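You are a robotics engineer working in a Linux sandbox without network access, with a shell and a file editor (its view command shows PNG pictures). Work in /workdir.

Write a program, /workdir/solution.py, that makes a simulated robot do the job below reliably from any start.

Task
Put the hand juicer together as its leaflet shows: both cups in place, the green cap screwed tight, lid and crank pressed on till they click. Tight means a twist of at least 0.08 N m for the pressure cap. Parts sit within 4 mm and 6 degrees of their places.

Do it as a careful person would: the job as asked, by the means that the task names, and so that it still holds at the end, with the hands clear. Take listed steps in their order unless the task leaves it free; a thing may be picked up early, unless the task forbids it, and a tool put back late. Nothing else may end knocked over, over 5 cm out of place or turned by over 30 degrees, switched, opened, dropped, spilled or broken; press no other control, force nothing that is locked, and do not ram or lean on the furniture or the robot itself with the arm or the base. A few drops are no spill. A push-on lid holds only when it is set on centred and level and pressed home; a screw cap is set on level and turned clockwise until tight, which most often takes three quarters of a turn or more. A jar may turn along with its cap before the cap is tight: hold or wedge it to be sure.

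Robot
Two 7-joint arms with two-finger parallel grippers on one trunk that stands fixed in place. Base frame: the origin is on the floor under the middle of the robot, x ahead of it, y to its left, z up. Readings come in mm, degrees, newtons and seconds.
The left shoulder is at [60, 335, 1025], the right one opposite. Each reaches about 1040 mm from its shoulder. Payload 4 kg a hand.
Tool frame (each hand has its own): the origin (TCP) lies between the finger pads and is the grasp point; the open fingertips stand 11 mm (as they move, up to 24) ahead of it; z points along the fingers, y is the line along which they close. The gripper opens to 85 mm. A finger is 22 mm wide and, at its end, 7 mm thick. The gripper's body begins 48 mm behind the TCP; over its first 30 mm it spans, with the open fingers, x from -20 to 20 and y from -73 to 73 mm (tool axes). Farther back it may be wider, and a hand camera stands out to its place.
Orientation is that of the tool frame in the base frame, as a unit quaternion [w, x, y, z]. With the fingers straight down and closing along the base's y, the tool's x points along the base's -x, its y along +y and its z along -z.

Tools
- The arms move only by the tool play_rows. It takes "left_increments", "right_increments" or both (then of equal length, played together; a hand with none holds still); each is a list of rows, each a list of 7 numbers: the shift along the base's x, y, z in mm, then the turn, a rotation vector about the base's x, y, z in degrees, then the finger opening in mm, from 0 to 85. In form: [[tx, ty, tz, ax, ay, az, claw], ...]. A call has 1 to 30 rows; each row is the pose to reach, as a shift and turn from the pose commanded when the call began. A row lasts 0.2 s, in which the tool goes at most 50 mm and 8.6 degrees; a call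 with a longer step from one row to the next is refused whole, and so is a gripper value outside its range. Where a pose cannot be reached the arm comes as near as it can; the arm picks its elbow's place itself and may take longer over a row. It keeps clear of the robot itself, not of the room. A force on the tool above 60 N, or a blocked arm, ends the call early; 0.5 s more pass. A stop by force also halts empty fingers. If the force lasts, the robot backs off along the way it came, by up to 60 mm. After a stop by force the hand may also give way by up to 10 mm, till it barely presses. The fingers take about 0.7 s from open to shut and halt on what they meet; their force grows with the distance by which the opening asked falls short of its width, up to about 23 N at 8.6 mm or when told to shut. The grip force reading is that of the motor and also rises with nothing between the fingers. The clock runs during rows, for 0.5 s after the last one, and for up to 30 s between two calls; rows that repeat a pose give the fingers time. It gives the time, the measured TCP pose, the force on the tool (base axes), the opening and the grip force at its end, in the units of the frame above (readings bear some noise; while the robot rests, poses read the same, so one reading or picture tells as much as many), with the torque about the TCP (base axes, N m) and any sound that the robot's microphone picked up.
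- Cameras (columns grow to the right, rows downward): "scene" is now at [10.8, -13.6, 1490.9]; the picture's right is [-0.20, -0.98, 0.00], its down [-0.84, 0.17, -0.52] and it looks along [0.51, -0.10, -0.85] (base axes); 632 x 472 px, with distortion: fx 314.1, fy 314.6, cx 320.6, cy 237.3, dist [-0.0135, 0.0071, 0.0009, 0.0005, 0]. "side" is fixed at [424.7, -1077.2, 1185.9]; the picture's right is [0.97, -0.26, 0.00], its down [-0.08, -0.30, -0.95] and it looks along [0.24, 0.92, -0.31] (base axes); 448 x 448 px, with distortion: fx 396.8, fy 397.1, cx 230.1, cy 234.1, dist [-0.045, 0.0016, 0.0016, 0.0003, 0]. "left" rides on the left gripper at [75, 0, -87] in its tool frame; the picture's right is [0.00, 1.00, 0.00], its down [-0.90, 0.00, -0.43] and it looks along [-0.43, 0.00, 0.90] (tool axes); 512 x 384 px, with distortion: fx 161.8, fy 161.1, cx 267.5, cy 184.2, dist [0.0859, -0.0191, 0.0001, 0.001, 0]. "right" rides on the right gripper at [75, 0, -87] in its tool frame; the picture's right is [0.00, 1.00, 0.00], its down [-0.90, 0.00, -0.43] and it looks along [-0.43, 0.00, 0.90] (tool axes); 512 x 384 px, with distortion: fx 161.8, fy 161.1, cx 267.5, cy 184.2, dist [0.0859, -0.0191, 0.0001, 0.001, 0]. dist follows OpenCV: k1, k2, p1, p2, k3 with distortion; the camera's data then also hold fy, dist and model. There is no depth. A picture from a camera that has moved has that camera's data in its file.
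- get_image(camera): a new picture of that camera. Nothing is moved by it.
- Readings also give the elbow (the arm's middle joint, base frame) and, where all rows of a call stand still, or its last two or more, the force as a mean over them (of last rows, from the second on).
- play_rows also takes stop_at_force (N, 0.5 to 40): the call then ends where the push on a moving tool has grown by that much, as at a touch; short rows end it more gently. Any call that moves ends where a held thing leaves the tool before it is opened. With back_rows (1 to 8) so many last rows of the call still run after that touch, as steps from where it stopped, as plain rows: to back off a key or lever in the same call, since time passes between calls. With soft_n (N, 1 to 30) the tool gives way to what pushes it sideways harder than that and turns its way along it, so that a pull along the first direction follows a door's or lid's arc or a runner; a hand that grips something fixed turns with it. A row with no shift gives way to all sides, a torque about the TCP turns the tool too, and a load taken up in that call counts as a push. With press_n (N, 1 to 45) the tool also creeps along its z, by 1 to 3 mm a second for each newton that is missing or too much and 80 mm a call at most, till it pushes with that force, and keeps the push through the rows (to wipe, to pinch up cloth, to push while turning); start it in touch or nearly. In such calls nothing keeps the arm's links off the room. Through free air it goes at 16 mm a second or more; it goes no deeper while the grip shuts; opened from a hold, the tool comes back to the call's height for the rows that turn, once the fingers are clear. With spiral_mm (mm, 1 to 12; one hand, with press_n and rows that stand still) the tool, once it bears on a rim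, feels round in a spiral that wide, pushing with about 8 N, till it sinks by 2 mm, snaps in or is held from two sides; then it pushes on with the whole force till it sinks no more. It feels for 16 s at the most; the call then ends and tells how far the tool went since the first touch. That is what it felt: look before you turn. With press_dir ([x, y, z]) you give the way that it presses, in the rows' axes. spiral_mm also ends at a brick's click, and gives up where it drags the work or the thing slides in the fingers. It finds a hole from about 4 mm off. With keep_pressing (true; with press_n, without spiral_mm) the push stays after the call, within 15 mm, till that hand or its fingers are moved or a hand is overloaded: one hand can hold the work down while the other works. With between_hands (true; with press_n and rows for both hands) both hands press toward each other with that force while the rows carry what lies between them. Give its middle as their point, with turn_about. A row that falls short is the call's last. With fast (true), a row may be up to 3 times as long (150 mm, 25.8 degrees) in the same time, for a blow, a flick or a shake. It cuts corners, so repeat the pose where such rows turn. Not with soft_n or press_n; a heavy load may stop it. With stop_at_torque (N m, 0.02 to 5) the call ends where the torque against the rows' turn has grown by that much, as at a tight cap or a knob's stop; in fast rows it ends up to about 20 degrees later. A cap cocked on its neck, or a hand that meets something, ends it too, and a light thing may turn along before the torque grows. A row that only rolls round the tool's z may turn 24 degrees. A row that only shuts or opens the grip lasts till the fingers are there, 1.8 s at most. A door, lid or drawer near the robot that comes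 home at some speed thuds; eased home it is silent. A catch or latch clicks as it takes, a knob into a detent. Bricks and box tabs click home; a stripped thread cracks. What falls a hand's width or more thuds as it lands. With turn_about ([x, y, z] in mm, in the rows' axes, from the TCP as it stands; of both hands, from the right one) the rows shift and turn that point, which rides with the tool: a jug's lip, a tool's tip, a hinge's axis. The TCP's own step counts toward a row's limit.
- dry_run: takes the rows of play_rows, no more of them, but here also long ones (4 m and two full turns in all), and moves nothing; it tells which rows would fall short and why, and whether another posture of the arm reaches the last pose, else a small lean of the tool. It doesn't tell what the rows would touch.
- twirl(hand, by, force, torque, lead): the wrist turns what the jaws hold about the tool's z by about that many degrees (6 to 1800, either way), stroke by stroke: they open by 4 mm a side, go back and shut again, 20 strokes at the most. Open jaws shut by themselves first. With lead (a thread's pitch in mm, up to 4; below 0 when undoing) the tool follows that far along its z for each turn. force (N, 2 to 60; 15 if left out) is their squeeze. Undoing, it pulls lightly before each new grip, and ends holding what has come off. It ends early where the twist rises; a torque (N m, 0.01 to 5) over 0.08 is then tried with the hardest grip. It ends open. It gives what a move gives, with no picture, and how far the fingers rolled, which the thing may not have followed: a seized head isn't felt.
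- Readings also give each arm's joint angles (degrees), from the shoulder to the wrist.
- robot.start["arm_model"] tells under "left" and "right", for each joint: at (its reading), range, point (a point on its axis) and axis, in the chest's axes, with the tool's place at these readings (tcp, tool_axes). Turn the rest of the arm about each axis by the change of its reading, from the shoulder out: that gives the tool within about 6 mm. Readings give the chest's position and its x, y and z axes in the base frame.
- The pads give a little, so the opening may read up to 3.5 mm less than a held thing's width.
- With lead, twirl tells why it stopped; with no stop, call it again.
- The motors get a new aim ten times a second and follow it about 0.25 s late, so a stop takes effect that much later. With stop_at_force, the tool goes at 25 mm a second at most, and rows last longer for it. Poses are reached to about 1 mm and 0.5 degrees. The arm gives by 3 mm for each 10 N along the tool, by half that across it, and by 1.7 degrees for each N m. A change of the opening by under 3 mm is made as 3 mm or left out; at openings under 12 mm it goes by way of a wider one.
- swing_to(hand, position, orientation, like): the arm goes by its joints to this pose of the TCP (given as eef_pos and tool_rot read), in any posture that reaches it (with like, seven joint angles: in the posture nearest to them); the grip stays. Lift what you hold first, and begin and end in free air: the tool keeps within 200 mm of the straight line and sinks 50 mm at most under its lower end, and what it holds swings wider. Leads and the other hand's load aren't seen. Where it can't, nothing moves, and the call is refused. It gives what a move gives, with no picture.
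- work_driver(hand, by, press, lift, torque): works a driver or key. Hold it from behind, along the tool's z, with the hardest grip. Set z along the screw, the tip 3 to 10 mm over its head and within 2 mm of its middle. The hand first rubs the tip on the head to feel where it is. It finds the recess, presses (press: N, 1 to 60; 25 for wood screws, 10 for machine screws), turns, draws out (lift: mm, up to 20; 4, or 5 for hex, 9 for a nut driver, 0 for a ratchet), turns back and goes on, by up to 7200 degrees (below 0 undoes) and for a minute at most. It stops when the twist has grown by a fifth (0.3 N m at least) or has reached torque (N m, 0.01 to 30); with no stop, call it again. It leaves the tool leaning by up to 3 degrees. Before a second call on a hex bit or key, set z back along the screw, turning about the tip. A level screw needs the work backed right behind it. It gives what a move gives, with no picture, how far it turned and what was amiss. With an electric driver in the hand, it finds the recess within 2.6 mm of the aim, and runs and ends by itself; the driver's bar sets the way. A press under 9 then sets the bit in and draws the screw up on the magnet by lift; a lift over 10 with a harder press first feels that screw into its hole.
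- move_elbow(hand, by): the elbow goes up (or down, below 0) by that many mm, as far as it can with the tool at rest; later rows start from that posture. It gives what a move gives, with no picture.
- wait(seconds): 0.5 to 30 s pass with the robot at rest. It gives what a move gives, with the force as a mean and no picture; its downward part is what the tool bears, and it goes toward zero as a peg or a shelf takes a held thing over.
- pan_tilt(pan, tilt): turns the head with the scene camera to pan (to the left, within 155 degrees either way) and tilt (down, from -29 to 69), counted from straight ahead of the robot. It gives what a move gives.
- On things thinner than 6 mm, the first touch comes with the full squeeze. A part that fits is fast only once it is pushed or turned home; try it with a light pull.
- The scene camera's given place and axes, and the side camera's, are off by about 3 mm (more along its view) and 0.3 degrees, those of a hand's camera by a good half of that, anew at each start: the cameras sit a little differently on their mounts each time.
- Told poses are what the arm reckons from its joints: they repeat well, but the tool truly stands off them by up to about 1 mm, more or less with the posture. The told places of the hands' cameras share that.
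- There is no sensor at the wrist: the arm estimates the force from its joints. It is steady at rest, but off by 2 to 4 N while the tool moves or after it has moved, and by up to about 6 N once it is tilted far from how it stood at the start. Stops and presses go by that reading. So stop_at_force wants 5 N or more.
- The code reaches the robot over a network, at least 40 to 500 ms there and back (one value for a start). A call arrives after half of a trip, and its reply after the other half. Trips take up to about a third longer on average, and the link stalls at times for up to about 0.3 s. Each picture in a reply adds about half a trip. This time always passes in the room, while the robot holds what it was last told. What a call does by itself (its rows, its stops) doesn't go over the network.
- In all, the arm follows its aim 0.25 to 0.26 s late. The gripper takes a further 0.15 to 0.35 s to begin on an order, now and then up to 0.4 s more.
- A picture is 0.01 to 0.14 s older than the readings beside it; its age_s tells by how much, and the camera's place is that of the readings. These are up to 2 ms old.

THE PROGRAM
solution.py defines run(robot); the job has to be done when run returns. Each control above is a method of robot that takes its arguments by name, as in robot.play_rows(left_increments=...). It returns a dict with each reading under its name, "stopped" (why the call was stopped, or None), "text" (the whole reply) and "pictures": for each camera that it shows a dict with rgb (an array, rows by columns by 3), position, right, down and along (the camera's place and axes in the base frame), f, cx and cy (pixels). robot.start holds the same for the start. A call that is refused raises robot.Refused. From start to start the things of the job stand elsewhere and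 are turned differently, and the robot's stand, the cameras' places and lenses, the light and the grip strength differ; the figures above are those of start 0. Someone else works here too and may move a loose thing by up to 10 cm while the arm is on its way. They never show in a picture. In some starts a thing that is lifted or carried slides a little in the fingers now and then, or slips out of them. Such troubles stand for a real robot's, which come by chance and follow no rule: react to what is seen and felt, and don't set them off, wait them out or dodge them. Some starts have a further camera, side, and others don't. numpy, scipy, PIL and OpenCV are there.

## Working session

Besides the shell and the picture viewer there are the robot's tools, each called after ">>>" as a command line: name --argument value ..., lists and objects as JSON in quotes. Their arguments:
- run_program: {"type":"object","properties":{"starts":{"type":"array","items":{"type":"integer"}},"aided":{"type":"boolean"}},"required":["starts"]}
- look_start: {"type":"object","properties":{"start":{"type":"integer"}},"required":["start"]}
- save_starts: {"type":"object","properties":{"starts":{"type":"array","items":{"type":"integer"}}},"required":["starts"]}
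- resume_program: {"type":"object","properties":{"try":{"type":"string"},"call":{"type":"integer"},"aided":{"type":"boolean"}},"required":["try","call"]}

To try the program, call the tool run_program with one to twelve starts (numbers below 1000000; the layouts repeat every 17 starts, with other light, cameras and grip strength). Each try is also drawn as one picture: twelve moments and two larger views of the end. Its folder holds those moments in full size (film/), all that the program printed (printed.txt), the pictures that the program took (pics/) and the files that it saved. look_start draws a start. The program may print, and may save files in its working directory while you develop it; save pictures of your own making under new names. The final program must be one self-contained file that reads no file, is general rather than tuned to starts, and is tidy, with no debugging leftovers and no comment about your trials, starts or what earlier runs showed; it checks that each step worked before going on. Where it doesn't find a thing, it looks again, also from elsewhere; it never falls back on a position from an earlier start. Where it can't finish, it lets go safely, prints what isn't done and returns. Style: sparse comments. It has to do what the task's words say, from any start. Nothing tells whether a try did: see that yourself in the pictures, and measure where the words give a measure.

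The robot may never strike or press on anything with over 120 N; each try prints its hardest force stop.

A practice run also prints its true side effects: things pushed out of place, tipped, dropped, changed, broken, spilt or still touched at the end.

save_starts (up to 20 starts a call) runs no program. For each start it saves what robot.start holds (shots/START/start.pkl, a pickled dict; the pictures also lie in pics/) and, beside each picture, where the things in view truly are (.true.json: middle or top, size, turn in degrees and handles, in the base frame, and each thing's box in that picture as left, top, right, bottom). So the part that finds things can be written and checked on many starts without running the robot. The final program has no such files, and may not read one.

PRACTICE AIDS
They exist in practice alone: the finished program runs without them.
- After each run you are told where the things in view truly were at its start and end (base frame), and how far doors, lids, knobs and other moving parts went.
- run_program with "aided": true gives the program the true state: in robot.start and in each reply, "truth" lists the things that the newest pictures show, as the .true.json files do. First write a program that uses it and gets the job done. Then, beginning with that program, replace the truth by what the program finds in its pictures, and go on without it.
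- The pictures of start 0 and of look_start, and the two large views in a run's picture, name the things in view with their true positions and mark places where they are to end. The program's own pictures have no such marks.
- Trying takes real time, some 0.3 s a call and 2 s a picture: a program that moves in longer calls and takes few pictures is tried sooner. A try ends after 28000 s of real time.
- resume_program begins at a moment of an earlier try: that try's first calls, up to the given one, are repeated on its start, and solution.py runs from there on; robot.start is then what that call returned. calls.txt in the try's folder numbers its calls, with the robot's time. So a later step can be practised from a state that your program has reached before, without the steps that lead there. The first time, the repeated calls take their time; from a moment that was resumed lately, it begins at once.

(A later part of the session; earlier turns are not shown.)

```bash
cd /workdir/dev; cat e_find.py f_plan.py
```

```text
# ---------------------------------------------------------------- finding things

LOOSE, CELL = (8, 8, 6, 12, 12, 12), 4.0
SURE, LIKELY = 0.33, 0.2
UNLIKE = {"green": ("grey", "pale", "black", "orange", None), "orange": ("grey", "pale", "black", "steel", None),
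          "brown": ("grey", "pale"), "black": ("pale",), "steel": ("pale",)}


def tilt_of(T):
    return angle(T[:3, 2], UP)


def floor_plan(height):
    return np.mgrid[150:1200:CELL, -780:780:CELL, height:height + 0.5][..., 0].transpose(1, 2, 0)


def mosaic(views, grid, layers):
    """For the places of a grid, the weighted sums of the values and of the masks that layers gives for each view."""
    found, seen = np.zeros((2,) + grid.shape[:2])
    for view in views:
        (values, mask), uv = layers(view), view.project(grid)
        weight = np.minimum(1, (2 * view.focal[0] / norm(grid - view.eye)) ** 2) * unit(view.eye - grid)[..., 2] ** 2
        found += sample(values * mask, uv) * weight
        seen += sample(mask, uv) * weight
    return found, seen


class World:
    """Where each thing is believed to be."""

    def __init__(self):
        self.poses, self.table, self.fallen = {}, None, set()

    def others(self, *without):
        return [(SHAPES[n], T) for n, T in self.poses.items() if n not in without]

    def middle(self, name):
        return apply(self.poses[name], SHAPES[name].middle)

    def ground(self, points, margin=0.0):
        def over(name):
            local = np.abs(apply(inv(self.poses[name]), points)[..., :2])
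            return (local < SHAPES[name].solids[0].half[:2] + margin).all(-1)

        return np.where(over("stand"), BOARD_Z + DECK, np.where(over("board"), BOARD_Z, TABLE_Z))

    def level_at(self, points, name):
        """The height at which that part would rest, be it on the stand's drum or on what stands there."""
        middle, height = self.poses["stand"][:2, 3], self.ground(points)
        height = np.where(norm(points[..., :2] - middle) < 76, BOARD_Z + DRUM, height)
        for other, radius, top in (("bowl", 52, 5), ("seal", 20, 9), ("strainer", 40, 4), ("lid", 59, 26)):
            if other != name and other in self.poses and norm(self.poses[other][:2, 3] - middle) < 10:
                height = np.where(norm(points[..., :2] - middle) < radius, self.poses[other][2, 3] + top, height)
        return height

    def rested(self, name, T):
        hull = apply(T, SHAPES[name].hull)
        return shift(z=self.level_at(hull.mean(0), name) - hull[:, 2].min()) @ T

    def find_fixture(self, name, view, xs, ys, yaws, z, lean=0.0):
        shape, others = SHAPES[name], self.others(name, "board")
        tries = [scan(shape, shift(x, y, z) @ rz(yaw) @ ry(lean), [view], (), 60, 6, False)
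                 for x in xs for y in ys for yaw in yaws]
        poses = [fit(shape, T, [view], (20, 20, 0, 0, 0, 6), others, (5, 4, 3, 2, 1.5))
                 for _, T in sorted(tries, key=lambda t: -t[0])[:8]]
        score, T = max(((support(shape, T, [view], others)[0], T) for T in poses), key=lambda t: t[0])
        if score > 0.3:
            self.poses[name] = T
        return score > 0.3

    def find_stand(self, view):
        return self.find_fixture("stand", view, range(380, 800, 110), range(-330, 340, 110), range(-180, 0, 9), BOARD_Z)

    def refit(self, name, views, radius=18):
        """Finds a level thing again near where it was."""
        shape, others = SHAPES[name], self.others(name, "board")
        tries = [scan(shape, frame(self.poses[name][:3, 3]) @ rz(a) @ frame(R=self.poses[name][:3, :3]), views, others, radius, 2, False)
                 for a in np.arange(-4, 4.1, 1)]
        self.poses[name] = fit(shape, max(tries, key=lambda t: t[0])[1], views, (3, 3, 0, 0, 0, 1), others, (3, 2, 1.5, 1.2))

    def find_surroundings(self, views):
        """From an overview whose first picture is the head's: the cameras' mounts, the stand, the leaflet, the board."""
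        head, stand = views[0], SHAPES["stand"]
        first = self.poses["stand"]
        calibrate(views[1:], stand, first, np.zeros(6), 0.0)
        self.refit("stand", views[1:])
        head.mount[:3, 3] += (self.poses["stand"] - first)[:3, 3] @ head.pose[:3, :3]
        T = calibrate(views, stand, self.poses["stand"], (3, 3, 0.5, 0, 0, 1), 0.1)
        pin = Shape(stand.solids[3], gap=2)
        self.poses["stand"] = max((T, T @ rz(180)), key=lambda T: support(pin, T, views)[0])
        if self.find_fixture("leaflet", head, range(700, 1000, 110), range(-550, 560, 110), range(-20, 21, 4), TABLE_Z, LEAFLET_LEAN):
            self.refit("leaflet", views)
        self.poses["board"] = self.find_slab(SHAPES["board"], views, lambda v: v.tones[..., 1], range(-110, -70))
        self.refit("board", views, 8)
        self.poses["ring"] = self.poses["board"] @ shift(*RING)
        for view in views:
            view.balance(self.poses["board"])
        self.table = self.find_slab(TABLE, views, lambda v: np.clip(v.tones[..., 0] - v.tones[..., 2], -0.3, 0.3), range(-96, -83))

    def find_slab(self, shape, views, measure, yaws):
        """The pose near the stand in which the measure drops most across the slab's outline."""
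        grid = floor_plan(TABLE_Z + shape.middle[2])
        found, seen = mosaic(views, grid, lambda v: (measure(v), v.free))
        offsets, tries = np.mgrid[-110:111, -165:166, 0:1][..., 0].transpose(1, 2, 0) * CELL, []
        known = np.minimum(seen * 3, 1)
        for yaw in yaws:
            edge = (np.abs(apply(rz(-yaw), offsets)) - shape.solids[0].half)[..., :2].max(-1)
            inside, outside = (cv2.filter2D(found / (seen + 1e-6) * known, -1, 1.0 * band) / (cv2.filter2D(known, -1, 1.0 * band) + 1e-6)
                               for band in (np.abs(edge + 7) < 7, np.abs(edge - 7) < 7))
            contrast = np.where(norm(grid - self.poses["stand"][:3, 3]) < 300, inside - outside, -np.inf)
            tries.append((contrast.max(), shift(*grid.reshape(-1, 3)[contrast.argmax(), :2], TABLE_Z) @ rz(yaw)))
        return max(tries, key=lambda t: t[0])[1]

    def odd_colour(self, view, name):
        """How much more of the part's colour the pixels have than board or table, and which of them count."""
        colour = LOOKS[name].colour
        table, board, taken = np.zeros((3,) + view.free.shape, np.uint8)
        view.paint(table, apply(self.table, TABLE.skin))
        view.paint(board, apply(self.poses["board"], SHAPES["board"].skin))
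        for other, T in self.others(name, "board"):
            for solid, corners in zip(other.solids, other.corners):
                if other is SHAPES["leaflet"] or solid.colour not in UNLIKE.get(colour, ()):
                    view.paint(taken, apply(T, filled(corners) if len(corners) == 8 else corners))
        mask = view.free * table * (1 - cv2.dilate(taken, np.ones((5, 5), np.uint8)))
        like = view.like(colour)
        usual = [np.median(like[part]) if part.any() else 0 for part in (mask * board > 0, mask * (1 - board) > 0)]
        return like - np.where(board, *usual).astype(np.float32), mask

    def spots(self, name, views):
        """Places where the part's colour stands out all round and no known thing accounts for it, the best first."""
        colour, radius, _ = LOOKS[name]
        shape = SHAPES[name]
        grid = floor_plan(0)
        grid[..., 2] = self.level_at(grid, name) + 0.8 * shape.skin[shape.colours == colour, 2].mean()
        found, seen = mosaic(views, grid, lambda v: self.odd_colour(v, name))
        found, seen = (cv2.GaussianBlur(x, (0, 0), 0.5 * radius / CELL) for x in (found, seen))
        level, reach = found / (seen + 0.2), (1.6 * radius + 10) / CELL
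        around = [np.roll(level, np.round(reach * vec(np.cos(a), np.sin(a))).astype(int), (0, 1)) for a in np.arange(8) * np.pi / 4]
        peaks = level - np.maximum(np.sort(around, 0)[-3], 0)
        peaks[peaks < cv2.dilate(peaks, np.ones((11, 11), np.uint8))] = 0
        order = np.argsort(-peaks.ravel())[:8]
        return [grid.reshape(-1, 3)[i] for i in order if peaks.ravel()[i] > max(0.01, 0.15 * peaks.max())]

    def anchor(self, name):
        shape = SHAPES[name]
        return shape.skin[shape.colours == LOOKS[name].colour].mean(0)

    def rests(self, name, spot):
        shape = SHAPES[name]
        turns = np.linspace(0, 360, int(np.clip(shape.radius * 0.6, 12, 72)), endpoint=False)
        for tilt in LOOKS[name].tilts:
            if tilt < 180 or name in self.fallen:
                for yaw in turns if tilt % 180 or shape.keyed else (0,):
                    T = rz(yaw) @ ry(tilt)
                    yield tilt, self.rested(name, frame(spot - apply(T, self.anchor(name))) @ T)

    def tipped(self, name, T):
        """The pose T tipped over the board's edge, if it is near one."""
        shape, board = SHAPES[name], self.poses["board"]
        middle = apply(inv(board) @ T, shape.middle)
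        for k, half in enumerate((410, 165)):
            if abs(abs(middle[k]) - half) < 0.8 * shape.radius:
                outward = board[:3, k] * np.sign(middle[k])
                for tilt in (12, 25):
                    P = nudged(T, np.r_[0, 0, 0, np.cross(UP, outward) * tilt], shape.middle)
                    yield shift(z=TABLE_Z + 2 - apply(P, shape.hull)[:, 2].min()) @ P

    def crowded(self, name, T):
        """Whether the pose T reaches into another thing, or into or behind the leaflet."""
        skin = apply(T, SHAPES[name].skin[::3])
        if "leaflet" in self.poses:
            p = apply(inv(self.poses["leaflet"]), skin)
            if ((p[:, 0] > 4) & (np.abs(p[:, 1]) < 210)).mean() > 0.05:
                return True
        return any((shape.distance(apply(inv(P), skin)) < -4).mean() > 0.1 for shape, P in self.others(name)
                   if norm(apply(P, shape.middle) - skin[0]) < shape.radius + 2 * SHAPES[name].radius)

    def score(self, name, T, views):
        shape, others = SHAPES[name], self.others(name)
        return support(shape, T, views, others)[0] * np.sqrt(colouring(shape, T, views, others))

    def settle(self, name, T, views, reaches=(5, 4, 3, 2, 1.5, 1.2)):
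        """Fits a loose part's pose; one that is nearly upright on the board or table is made exactly so."""
        shape, others = SHAPES[name], self.others(name)
        T = fit(shape, T, views, LOOSE[:5] + (12 * shape.keyed,), others, reaches, T[:3, :3])
        level = self.rested(name, frame(T[:3, 3]) @ rz(heading(T[:3, 0])))
        if tilt_of(T) < 12 and abs(level[2, 3] - T[2, 3]) < 5:
            level = shift(*(apply(T, shape.middle) - apply(level, shape.middle))[:2]) @ level
            level = fit(shape, level, views, (4, 4, 0.3, 0, 0, 4 * shape.keyed), others, reaches[-3:])
            if support(shape, level, views, others)[0] > 0.92 * support(shape, T, views, others)[0]:
                return level
        return T if shape.keyed else frame(T[:3, 3]) @ rz(heading(T[:3, 2])) @ ry(tilt_of(T))

    @staticmethod
    def nearest(views, spot, others):
        return sorted((v for v in views if v.shows(spot, others)), key=lambda v: norm(v.eye - spot) / v.focal[0])[:5]

    def search_at(self, name, spot, views):
        """Poses for a loose part near the spot, each with its score."""
        shape, others = SHAPES[name], self.others(name)
        near, tries = self.nearest(views, spot, others), {}
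        for tilt, T in self.rests(name, spot) if near else ():
            tries.setdefault(tilt, []).append(scan(shape, T, near[:4], others, 21, 3))
        best, found = max([s for group in tries.values() for s, _ in group], default=0), []
        for group in tries.values():
            for s, T in sorted(group, key=lambda t: -t[0])[:3]:
                if s > max(0.5 * best, 0.02):
                    starts = [self.rested(name, T)] + [scan(shape, P, near[:4], others, 12, 3)[1] for P in self.tipped(name, T)]
                    found += [self.settle(name, P, near) for P in starts]
        return [(self.score(name, T, near), T) for T in found if not self.crowded(name, T)]

    def best(self, name, found, views):
        """The best of the scored poses. Only its small chute tells the lid's heading, so all headings are tried."""
        score, T = max(found, key=lambda t: t[0], default=(0.0, None))
        if name == "lid" and score:
            near = self.nearest(views, T[:3, 3] + 30 * UP, self.others(name)) or views
            for P in sorted((T @ rz(a) for a in range(0, 360, 8)), key=lambda P: -self.score(name, P, near))[:2]:
                P = self.settle(name, P, near)
                score, T = max((score, T), (self.score(name, P, near), P), key=lambda t: t[0])
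        return score, T

    def search(self, name, views, spots=()):
        """The best pose for a loose part where its colour shows or at the given spots, with its score."""
        found = []
        for spot in self.spots(name, views) + list(spots):
            found += self.search_at(name, spot, views)
            if any(score > 0.48 for score, _ in found):
                break
        return self.best(name, found, views)

    def find_again(self, name, views):
        """The best pose near the believed one or, if that is a poor match, anywhere in the pictures."""
        T = self.settle(name, self.poses[name], views)
        found = [(self.score(name, T, views), T)] + self.search_at(name, apply(self.poses[name], self.anchor(name)), views)
        near = self.best(name, found, views)
        return near if near[0] > SURE else max(near, self.search(name, views), key=lambda t: t[0])

    def follow(self, names, views):
        """Finds again those of these parts that are no longer seen where they were."""
        for name in names:
            share, length = support(SHAPES[name], self.poses[name], views, self.others(name))
            if length > 100 and share < 0.2:
                score, T = self.find_again(name, views)
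                note("follow", name, share=share, score=score, by=0 if T is None else apart(T, self.poses[name])[0])
                if score > SURE:
                    self.poses[name] = T

    def anchored(self, name, point, views):
        """Refits a level thing about a point of it, and gives the views shifted so that each agrees with the result."""
        def refitted(seen_in, freedom):
            return fit(shape, self.poses[name], seen_in, freedom, self.others(name), (3, 2, 1.5, 1.2),
                       pivot=apply(inv(self.poses[name]), point), focus=70)

        shape = SHAPES[name]
        self.poses[name] = refitted(views, (1.5, 1.5, 0.15, 0, 0, 0.5 * (shape.keyed and name != "stand")))
        return [v.shifted((self.poses[name] - refitted([v], (0.7, 0.7, 0.7, 0, 0, 0)))[:3, 3]) for v in views]


# ---------------------------------------------------------------- planning

# Where a part is gripped: the axis and height, the width there, how far the fingertips reach past, a wall's radius.
Hold = namedtuple("Hold", "at height width depth radius", defaults=[0.0])
AXIS = (0, 0)
HOLDS = {
    "pulp cup": [Hold(AXIS, 48, 56.5, 12), Hold(AXIS, 34, 55, 8)],
    "juice cup": [Hold(AXIS, 48, 56.5, 12), Hold(AXIS, 34, 55, 8)],
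    "bowl": [Hold(AXIS, 62, 10, 12), Hold(AXIS, 64, 4, 9, 55.5)],
    "cap": [Hold(AXIS, 11, 29, 4), Hold(AXIS, 14, 29, 2.5)],
    "seal": [Hold(AXIS, 6.5, 39, 4.5)],
    "strainer": [Hold(AXIS, 67, 4.5, 4, 43.5), Hold(AXIS, 24, 66, 17)],
    "auger": [Hold(AXIS, 122, 13.8, 12), Hold(AXIS, 85, 13.8, 4)],
    "lid": [Hold((0, CHUTE_Y), 45, 32.5, 9)],
    "pusher": [Hold(AXIS, 34, 33.6, 4)],
    "crank": [Hold(AXIS, 13, 26, 8), Hold((0, KNOB_Y), 33, 22.5, 7)],
}
LEANS = (8, 12, 16, 20, 24, 35, 45, 55, 62, 70, 90, 110, 125, 135, 145, 160)
Grasp = namedtuple("Grasp", "hold lean kind point tool")
Plan = namedtuple("Plan", "cost arm grasp opening goal")


@functools.lru_cache(None)
def grasps(name):
    found, leans = [], (0, 180) + LEANS + tuple(-a for a in LEANS)
    for (i, hold), lean, azimuth in itertools.product(enumerate(HOLDS[name]), leans, range(0, 360, 15)):
        point = shift(*hold.at, hold.height) @ rz(azimuth) @ shift(y=hold.radius)
        for flip in (0, 180) if hold.radius else (0,):
            tool = point @ DOWN @ rz(flip) @ ry(lean) @ shift(z=hold.depth - tip_of(hold.width))
            found.append(Grasp(hold, lean, (i, lean, flip), point[:3, 3], tool))
    return found


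def backed(T, distance):
    return T @ shift(z=-distance)


def shortfall(gap, least, ample):
    return np.inf if gap < least else 3 * (max(ample - gap, 0) / (ample - least)) ** 2


def slant(tools):
    tilt = angle(tools[..., :3, 2], -UP)
    return np.where(tilt < 73, (np.maximum(tilt - 45, 0) / 13) ** 2, np.inf)


def touching(point, R, opening):
    """The tool's pose, turned by R, in which the lowest part of its fingertips is at the point."""
    tips = apply(R, [(x, s * (opening / 2 + y), tip_of(opening)) for x in (-10, 10) for y in (0, 7) for s in (-1, 1)])
    return frame(point - tips[tips[:, 2] < tips[:, 2].min() + 0.3].mean(0)) @ R


class Planner:
    """Chooses grasps, places, viewpoints and routes among the things of the world, less the one being handled."""

    def __init__(self, rig, world, name=None):
        self.rig, self.world, self.name = rig, world, name
        self.cloud = np.vstack([apply(T, shape.cloud) for shape, T in world.others(name, "board")])

    def floor_gap(self, points):
        return (points[:, 2] - self.world.ground(points, 4)).min()

    def hand_over_floor(self, T, opening):
        pieces = hand_pieces(opening)
        return min(self.floor_gap(apply(T, np.vstack(pieces[:2]))), self.floor_gap(apply(T, np.vstack(pieces[2:]))) - 4)

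    def load_gap(self, P, cloud):
        shape = SHAPES[self.name]
        near = apply(inv(P), cloud[norm(cloud - apply(P, shape.middle)) < shape.radius + 25])
        return shape.distance(near).min(initial=30)

    def room(self, arm, T, opening, load=None):
        """The least gap round a hand at T, and round the part that it holds at the pose load in its own frame."""
        cloud = np.vstack([self.cloud, apply(arm.other.pose, hand_cloud())])
        gaps = [hand_gaps(T, opening, cloud).min(), self.hand_over_floor(T, opening), (arm.distance(T) - 140) / 2]
        if load is not None:
            gaps += [self.load_gap(T @ load, cloud), self.floor_gap(apply(T @ load, SHAPES[self.name].hull))]
        return min(gaps)

    def foot(self, arm, T, opening, load):
        """Where the way up from T turns vertical: at T, or farther back along the fingers if that is clearer."""
        def clearance(back):
            poses = [backed(T, d) for d in range(25, back + 1, 25)]
            poses += [arm.raised(backed(T, back), backed(T, back)[2, 3] + z) for z in (25, 50, 80, 120)]
            return min([10] + [self.room(arm, P, opening, load) for P in poses]) - back / 50

        return backed(T, max((0, 50, 100), key=clearance))

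    def route(self, arm, B, opening, load=None):
        """Poses that lead up, across and down to B, as low as is safe. The fingers take the opening after the way up."""
        A, end = self.foot(arm, arm.pose, arm.read("opening"), load), self.foot(arm, B, opening, load)
        best = 0.0, None
        for rise in range(0, 400, 25):
            top = min(A[2, 3], end[2, 3]) + rise
            a, b = arm.raised(A, top), arm.raised(end, top)
            across, gap = arm.sweep(a, b), self.room(arm, a, max(opening, arm.read("opening")), load)
            for T in across[::2] + across[1::2]:
                gap = min(gap, self.room(arm, T, opening, load))
                if gap <= best[0]:
                    break
            else:
                up, down = ([E] + [arm.raised(E, z) for z in np.arange(E[2, 3] + 30, top, 30)] for E in (A, end))
                best = gap + 1, (up + [a], across, down[::-1] + [B])
                if gap > 18:
                    break
        if best[0] < 5:
            raise Trouble("there is no clear way for the %s hand" % arm.side)
        return best[1]

    def viewpoints(self, arms, target, size, distance, slopes, earlier=(), avoid=None):
        """Arms and tool poses for a good look at the target from a new side, the best first."""
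        upward = np.clip(30 - np.degrees(np.arctan(size / distance)), 0, 14)
        sights = np.array([frame(target) @ rz(a) @ ry(180 - s) @ shift(z=-distance) for a in range(0, 360, 30) for s in slopes])
        aims = np.array([rz(roll) @ inv(frame(LENS) @ ry(-upward) @ rx(side)) for roll in range(0, 360, 30) for side in (-25, 0, 25)])
        ways, poses = sights[:, :3, 2], sights[:, None] @ aims
        probes = target + 0.5 * min(size, 30) * vec((1, 0, 1), (-1, 0, 1), (0, 1, 1), (0, -1, 1))
        others = [(shape, T) for shape, T in self.world.others("board") if norm(apply(T, shape.middle) - target) > 1]
        sight = 2.5 * np.maximum(ways[:, 0], 0) + [4 * covered(probes, S[:3, 3], others).mean() for S in sights]
        for eye in earlier:
            sight += np.maximum(60 - angle(ways, target - eye), 0) / 8
        costs = np.array([sight[:, None] + arm.strain(poses) + angle(poses[..., :3, 2], -UP) / 30
                          + norm(poses[..., :3, 3] - arm.pose[:3, 3]) / 400
                          + np.abs(arm.posture(poses)[2] - arm.posture(arm.pose)[2]) / 150 for arm in arms])
        for index in np.argsort(costs, None)[:min(400, np.isfinite(costs).sum())]:
            k, i, j = np.unravel_index(index, costs.shape)
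            arm, T = arms[k], poses[i, j]
            line = target - ways[i] * np.arange(25, distance, 8)[:, None]
            if (arm.distance(T) > 180 and hand_gaps(arm.other.pose, arm.other.read("opening"), line).min() > 8
                    and self.room(arm, T, 85) > 20 and (avoid is None or hand_gaps(T, 85, avoid).min() > 20)):
                yield arm, T

    def at_part(self, P, grasp):
        """The tool's pose for this grasp of the part at P, lifted as need be to keep the fingers off the floor."""
        T = P @ grasp.tool
        return shift(z=max(0, 1.5 - self.hand_over_floor(T, grasp.hold.width))) @ T

    def pick_cost(self, arm, P, grasp):
        """What it costs to take the part at P this way, and the opening to come with."""
        T, width = self.at_part(P, grasp), grasp.hold.width
        touch, own = apply(inv(T) @ P, grasp.point), apply(P, SHAPES[self.name].cloud)
        closed = hand_gaps(T, width, own, 5)
        if tip_of(width) - touch[2] < 2 or abs(touch[0]) > 7 or closed[:2].min() < -2.5 or closed[2:].min() < 0.3:
            return np.inf, None
        way_in = [T, backed(T, 22), backed(T, 45)] + [arm.raised(backed(T, 45), T[2, 3] + z) for z in (75, 120)]
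        best = np.inf, None
        for spare, price in ((22, 0), (12, 1)):
            opening = min(width + spare, 85)
            cost = price + shortfall(min(hand_gaps(Q, opening, own, 5).min() for Q in way_in[:3]), 2, 4.5)
            cost += shortfall(self.hand_over_floor(T, opening), 0.8, 1.2) + 0.3 * arm.strain(way_in[2])
            for Q in way_in:
                if cost < best[0]:
                    cost += shortfall(hand_gaps(Q, opening, self.cloud, 12).min(), 2.5, 10) / 2
            if cost < best[0]:
                best = cost, opening
            if best[0] < 1:
                break
        return best[0] + norm(T[:3, 3] - (P @ grasp.tool)[:3, 3]) / 4, best[1]

    def taking_cost(self):
        P, best = self.world.poses[self.name], np.inf
        tools = P @ np.array([g.tool for g in grasps(self.name)])
        costs = np.array([arm.strain(tools) + slant(tools) for arm in self.rig.arms])
        for k, i in zip(*np.unravel_index(np.argsort(costs, None), costs.shape)):
            if costs[k, i] >= best or best < 3:
                break
            best = min(best, costs[k, i] + self.pick_cost(self.rig.arms[k], P, grasps(self.name)[i])[0])
        return best

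    def put_cost(self, arm, P, grasp, entry):
        T, width = self.at_part(P, grasp), grasp.hold.width
        cost = shortfall(-norm(T[:3, 3] - (P @ grasp.tool)[:3, 3]), -2.5, 0) + slant(T)
        cost += arm.strain(shift(z=entry) @ T) + 0.3 * arm.strain(backed(T, 45))
        for Q, spare in ((T, 10), (T, 0), (backed(T, 22), 10), (backed(T, 45), 10), (shift(z=entry / 2) @ T, 0), (shift(z=entry) @ T, 0)):
            if cost < np.inf:
                cost += shortfall(hand_gaps(Q, width + spare, self.cloud, 12).min(), 1.2, 8) / 3
        return cost

    def plan(self, goals, prices, entry, price_of, failed=()):
        """The cheapest way to bring the part to one of the goal poses, by a grasp for which price_of is finite."""
        P, goals, options = self.world.poses[self.name], np.array(goals), []
        usable = [g for g in grasps(self.name) if price_of(g) < np.inf]
        tools = P @ np.array([g.tool for g in usable])
        for arm in self.rig.arms:
            costs = arm.strain(tools) + slant(tools)
            for T in (T for tried, T in failed if tried is arm):
                costs += 2.0 * ((norm(tools[:, :3, 3] - T[:3, 3]) < 25) & (angle(tools[:, :3, 0], T[:3, 0]) < 40))
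            options += [(c + price_of(g), arm, g) for c, g in zip(costs, usable) if c < np.inf]
        best, put = Plan(25.0, None, None, None, None), {}
        for cost, arm, grasp in sorted(options, key=lambda o: o[0]):
            strains = arm.strain(goals @ grasp.tool) + prices
            if cost + (strains + slant(goals @ grasp.tool)).min() >= best.cost:
                continue
            more, opening = self.pick_cost(arm, P, grasp)
            for i in np.argsort(strains)[:60]:
                total = cost + more + strains[i]
                if total >= best.cost:
                    break
                key = arm, grasp.kind, (goals[i] @ grasp.tool).round(1).tobytes()
                if key not in put:
                    put[key] = self.put_cost(arm, goals[i], grasp, entry)
                if total + put[key] < best.cost:
                    best = Plan(total + put[key], arm, grasp, opening, goals[i])
        return best if best.arm else None

    def free_places(self, R):
        """Poses on open parts of the board for the part turned by R and then to any heading, with their prices."""
        shape, stand = SHAPES[self.name], self.world.poses["stand"][:3, 3]
        size = norm((apply(R, shape.hull - shape.middle))[:, :2]).max()
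        grid = np.mgrid[-390:391:20, -140:141:20, 12:13].reshape(3, -1).T
        grid = apply(self.world.poses["board"], grid[(np.abs(grid[:, :2]) + size < (405, 160)).all(1)])
        gaps = cKDTree(self.cloud[:, :2]).query(grid[:, :2])[0] - size
        prices = (np.maximum(70 - gaps, 0) / 25 + np.abs(grid[:, 0] - 470) / 200 + np.abs(grid[:, 1] - stand[1]) / 300
                  + norm(grid - self.world.middle(self.name)) / 400)
        chosen = []
        for i in np.argsort(prices):
            if gaps[i] > 10 and len(chosen) < 10 and all(norm(grid[i] - grid[j]) > 50 for j in chosen):
                chosen.append(i)
        goals = [self.world.rested(self.name, frame(grid[i]) @ rz(a) @ R @ frame(-shape.middle)) for i in chosen for a in range(0, 360, 30)]
        return goals, np.repeat(prices[chosen], 12)

    def next_grasp_cost(self, P, leans):
        """How awkward it will be to take the part at P with one of these leans."""
        tools = P @ np.array([g.tool for g in grasps(self.name) if abs(g.lean) in leans and g.kind[0] == 0])
        return min((arm.strain(tools) + slant(tools)).min() for arm in self.rig.arms)

    def regrasp(self, failed):
        """A plan that stands the part upright on the board, or else lays it so that this can be done next."""
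        def price_of(grasp):
            return 0.5 * grasp.kind[0]

        plans = []
        for tilt, price in [(0, 0)] + [(t, 6) for t in LOOKS[self.name].tilts if 60 < abs(t) < 120]:
            goals, prices = self.free_places(ry(tilt))
            if goals and not any(plan.cost < price for plan in plans):
                prices += [price + self.next_grasp_cost(P, (35, 45) if tilt else (0,)) for P in goals]
                plans += filter(None, [self.plan(goals, prices, 30, price_of, failed)])
        return min(plans, key=lambda plan: plan.cost, default=None)

    def place_for(self, load, tilt):
        """A free place at which the held part can be set down with this tilt, if there is one."""
        goals, prices = self.free_places(ry(tilt))
        grasp, arm = load.plan.grasp, load.arm
        costs = [price + arm.strain(P @ grasp.tool) + self.put_cost(arm, P, grasp, 30) for P, price in zip(goals, prices)]
        return goals[np.argmin(costs)] if min(costs, default=np.inf) < np.inf else None

    def handiest(self, choices, opening, rise):
        """Of several (price, poses) for an empty hand that comes from rise above, the arm and poses that suit best."""
        ranked = [(price + arm.strain(np.array(poses + [shift(z=rise) @ poses[0]])).max(), arm, poses)
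                  for price, poses in choices for arm in self.rig.arms]
        best = np.inf, None, None
        for cost, arm, poses in sorted(ranked, key=lambda r: r[0]):
            if cost < best[0]:
                way = poses + [shift(z=z) @ poses[0] for z in np.arange(15, rise, 15)]
                cost += shortfall(min(hand_gaps(T, opening, self.cloud, 12).min() for T in way), 1, 6)
                best = min(best, (cost, arm, poses), key=lambda r: r[0])
        if not best[1]:
            raise Trouble("neither hand can get there")
        return best[1:]
```

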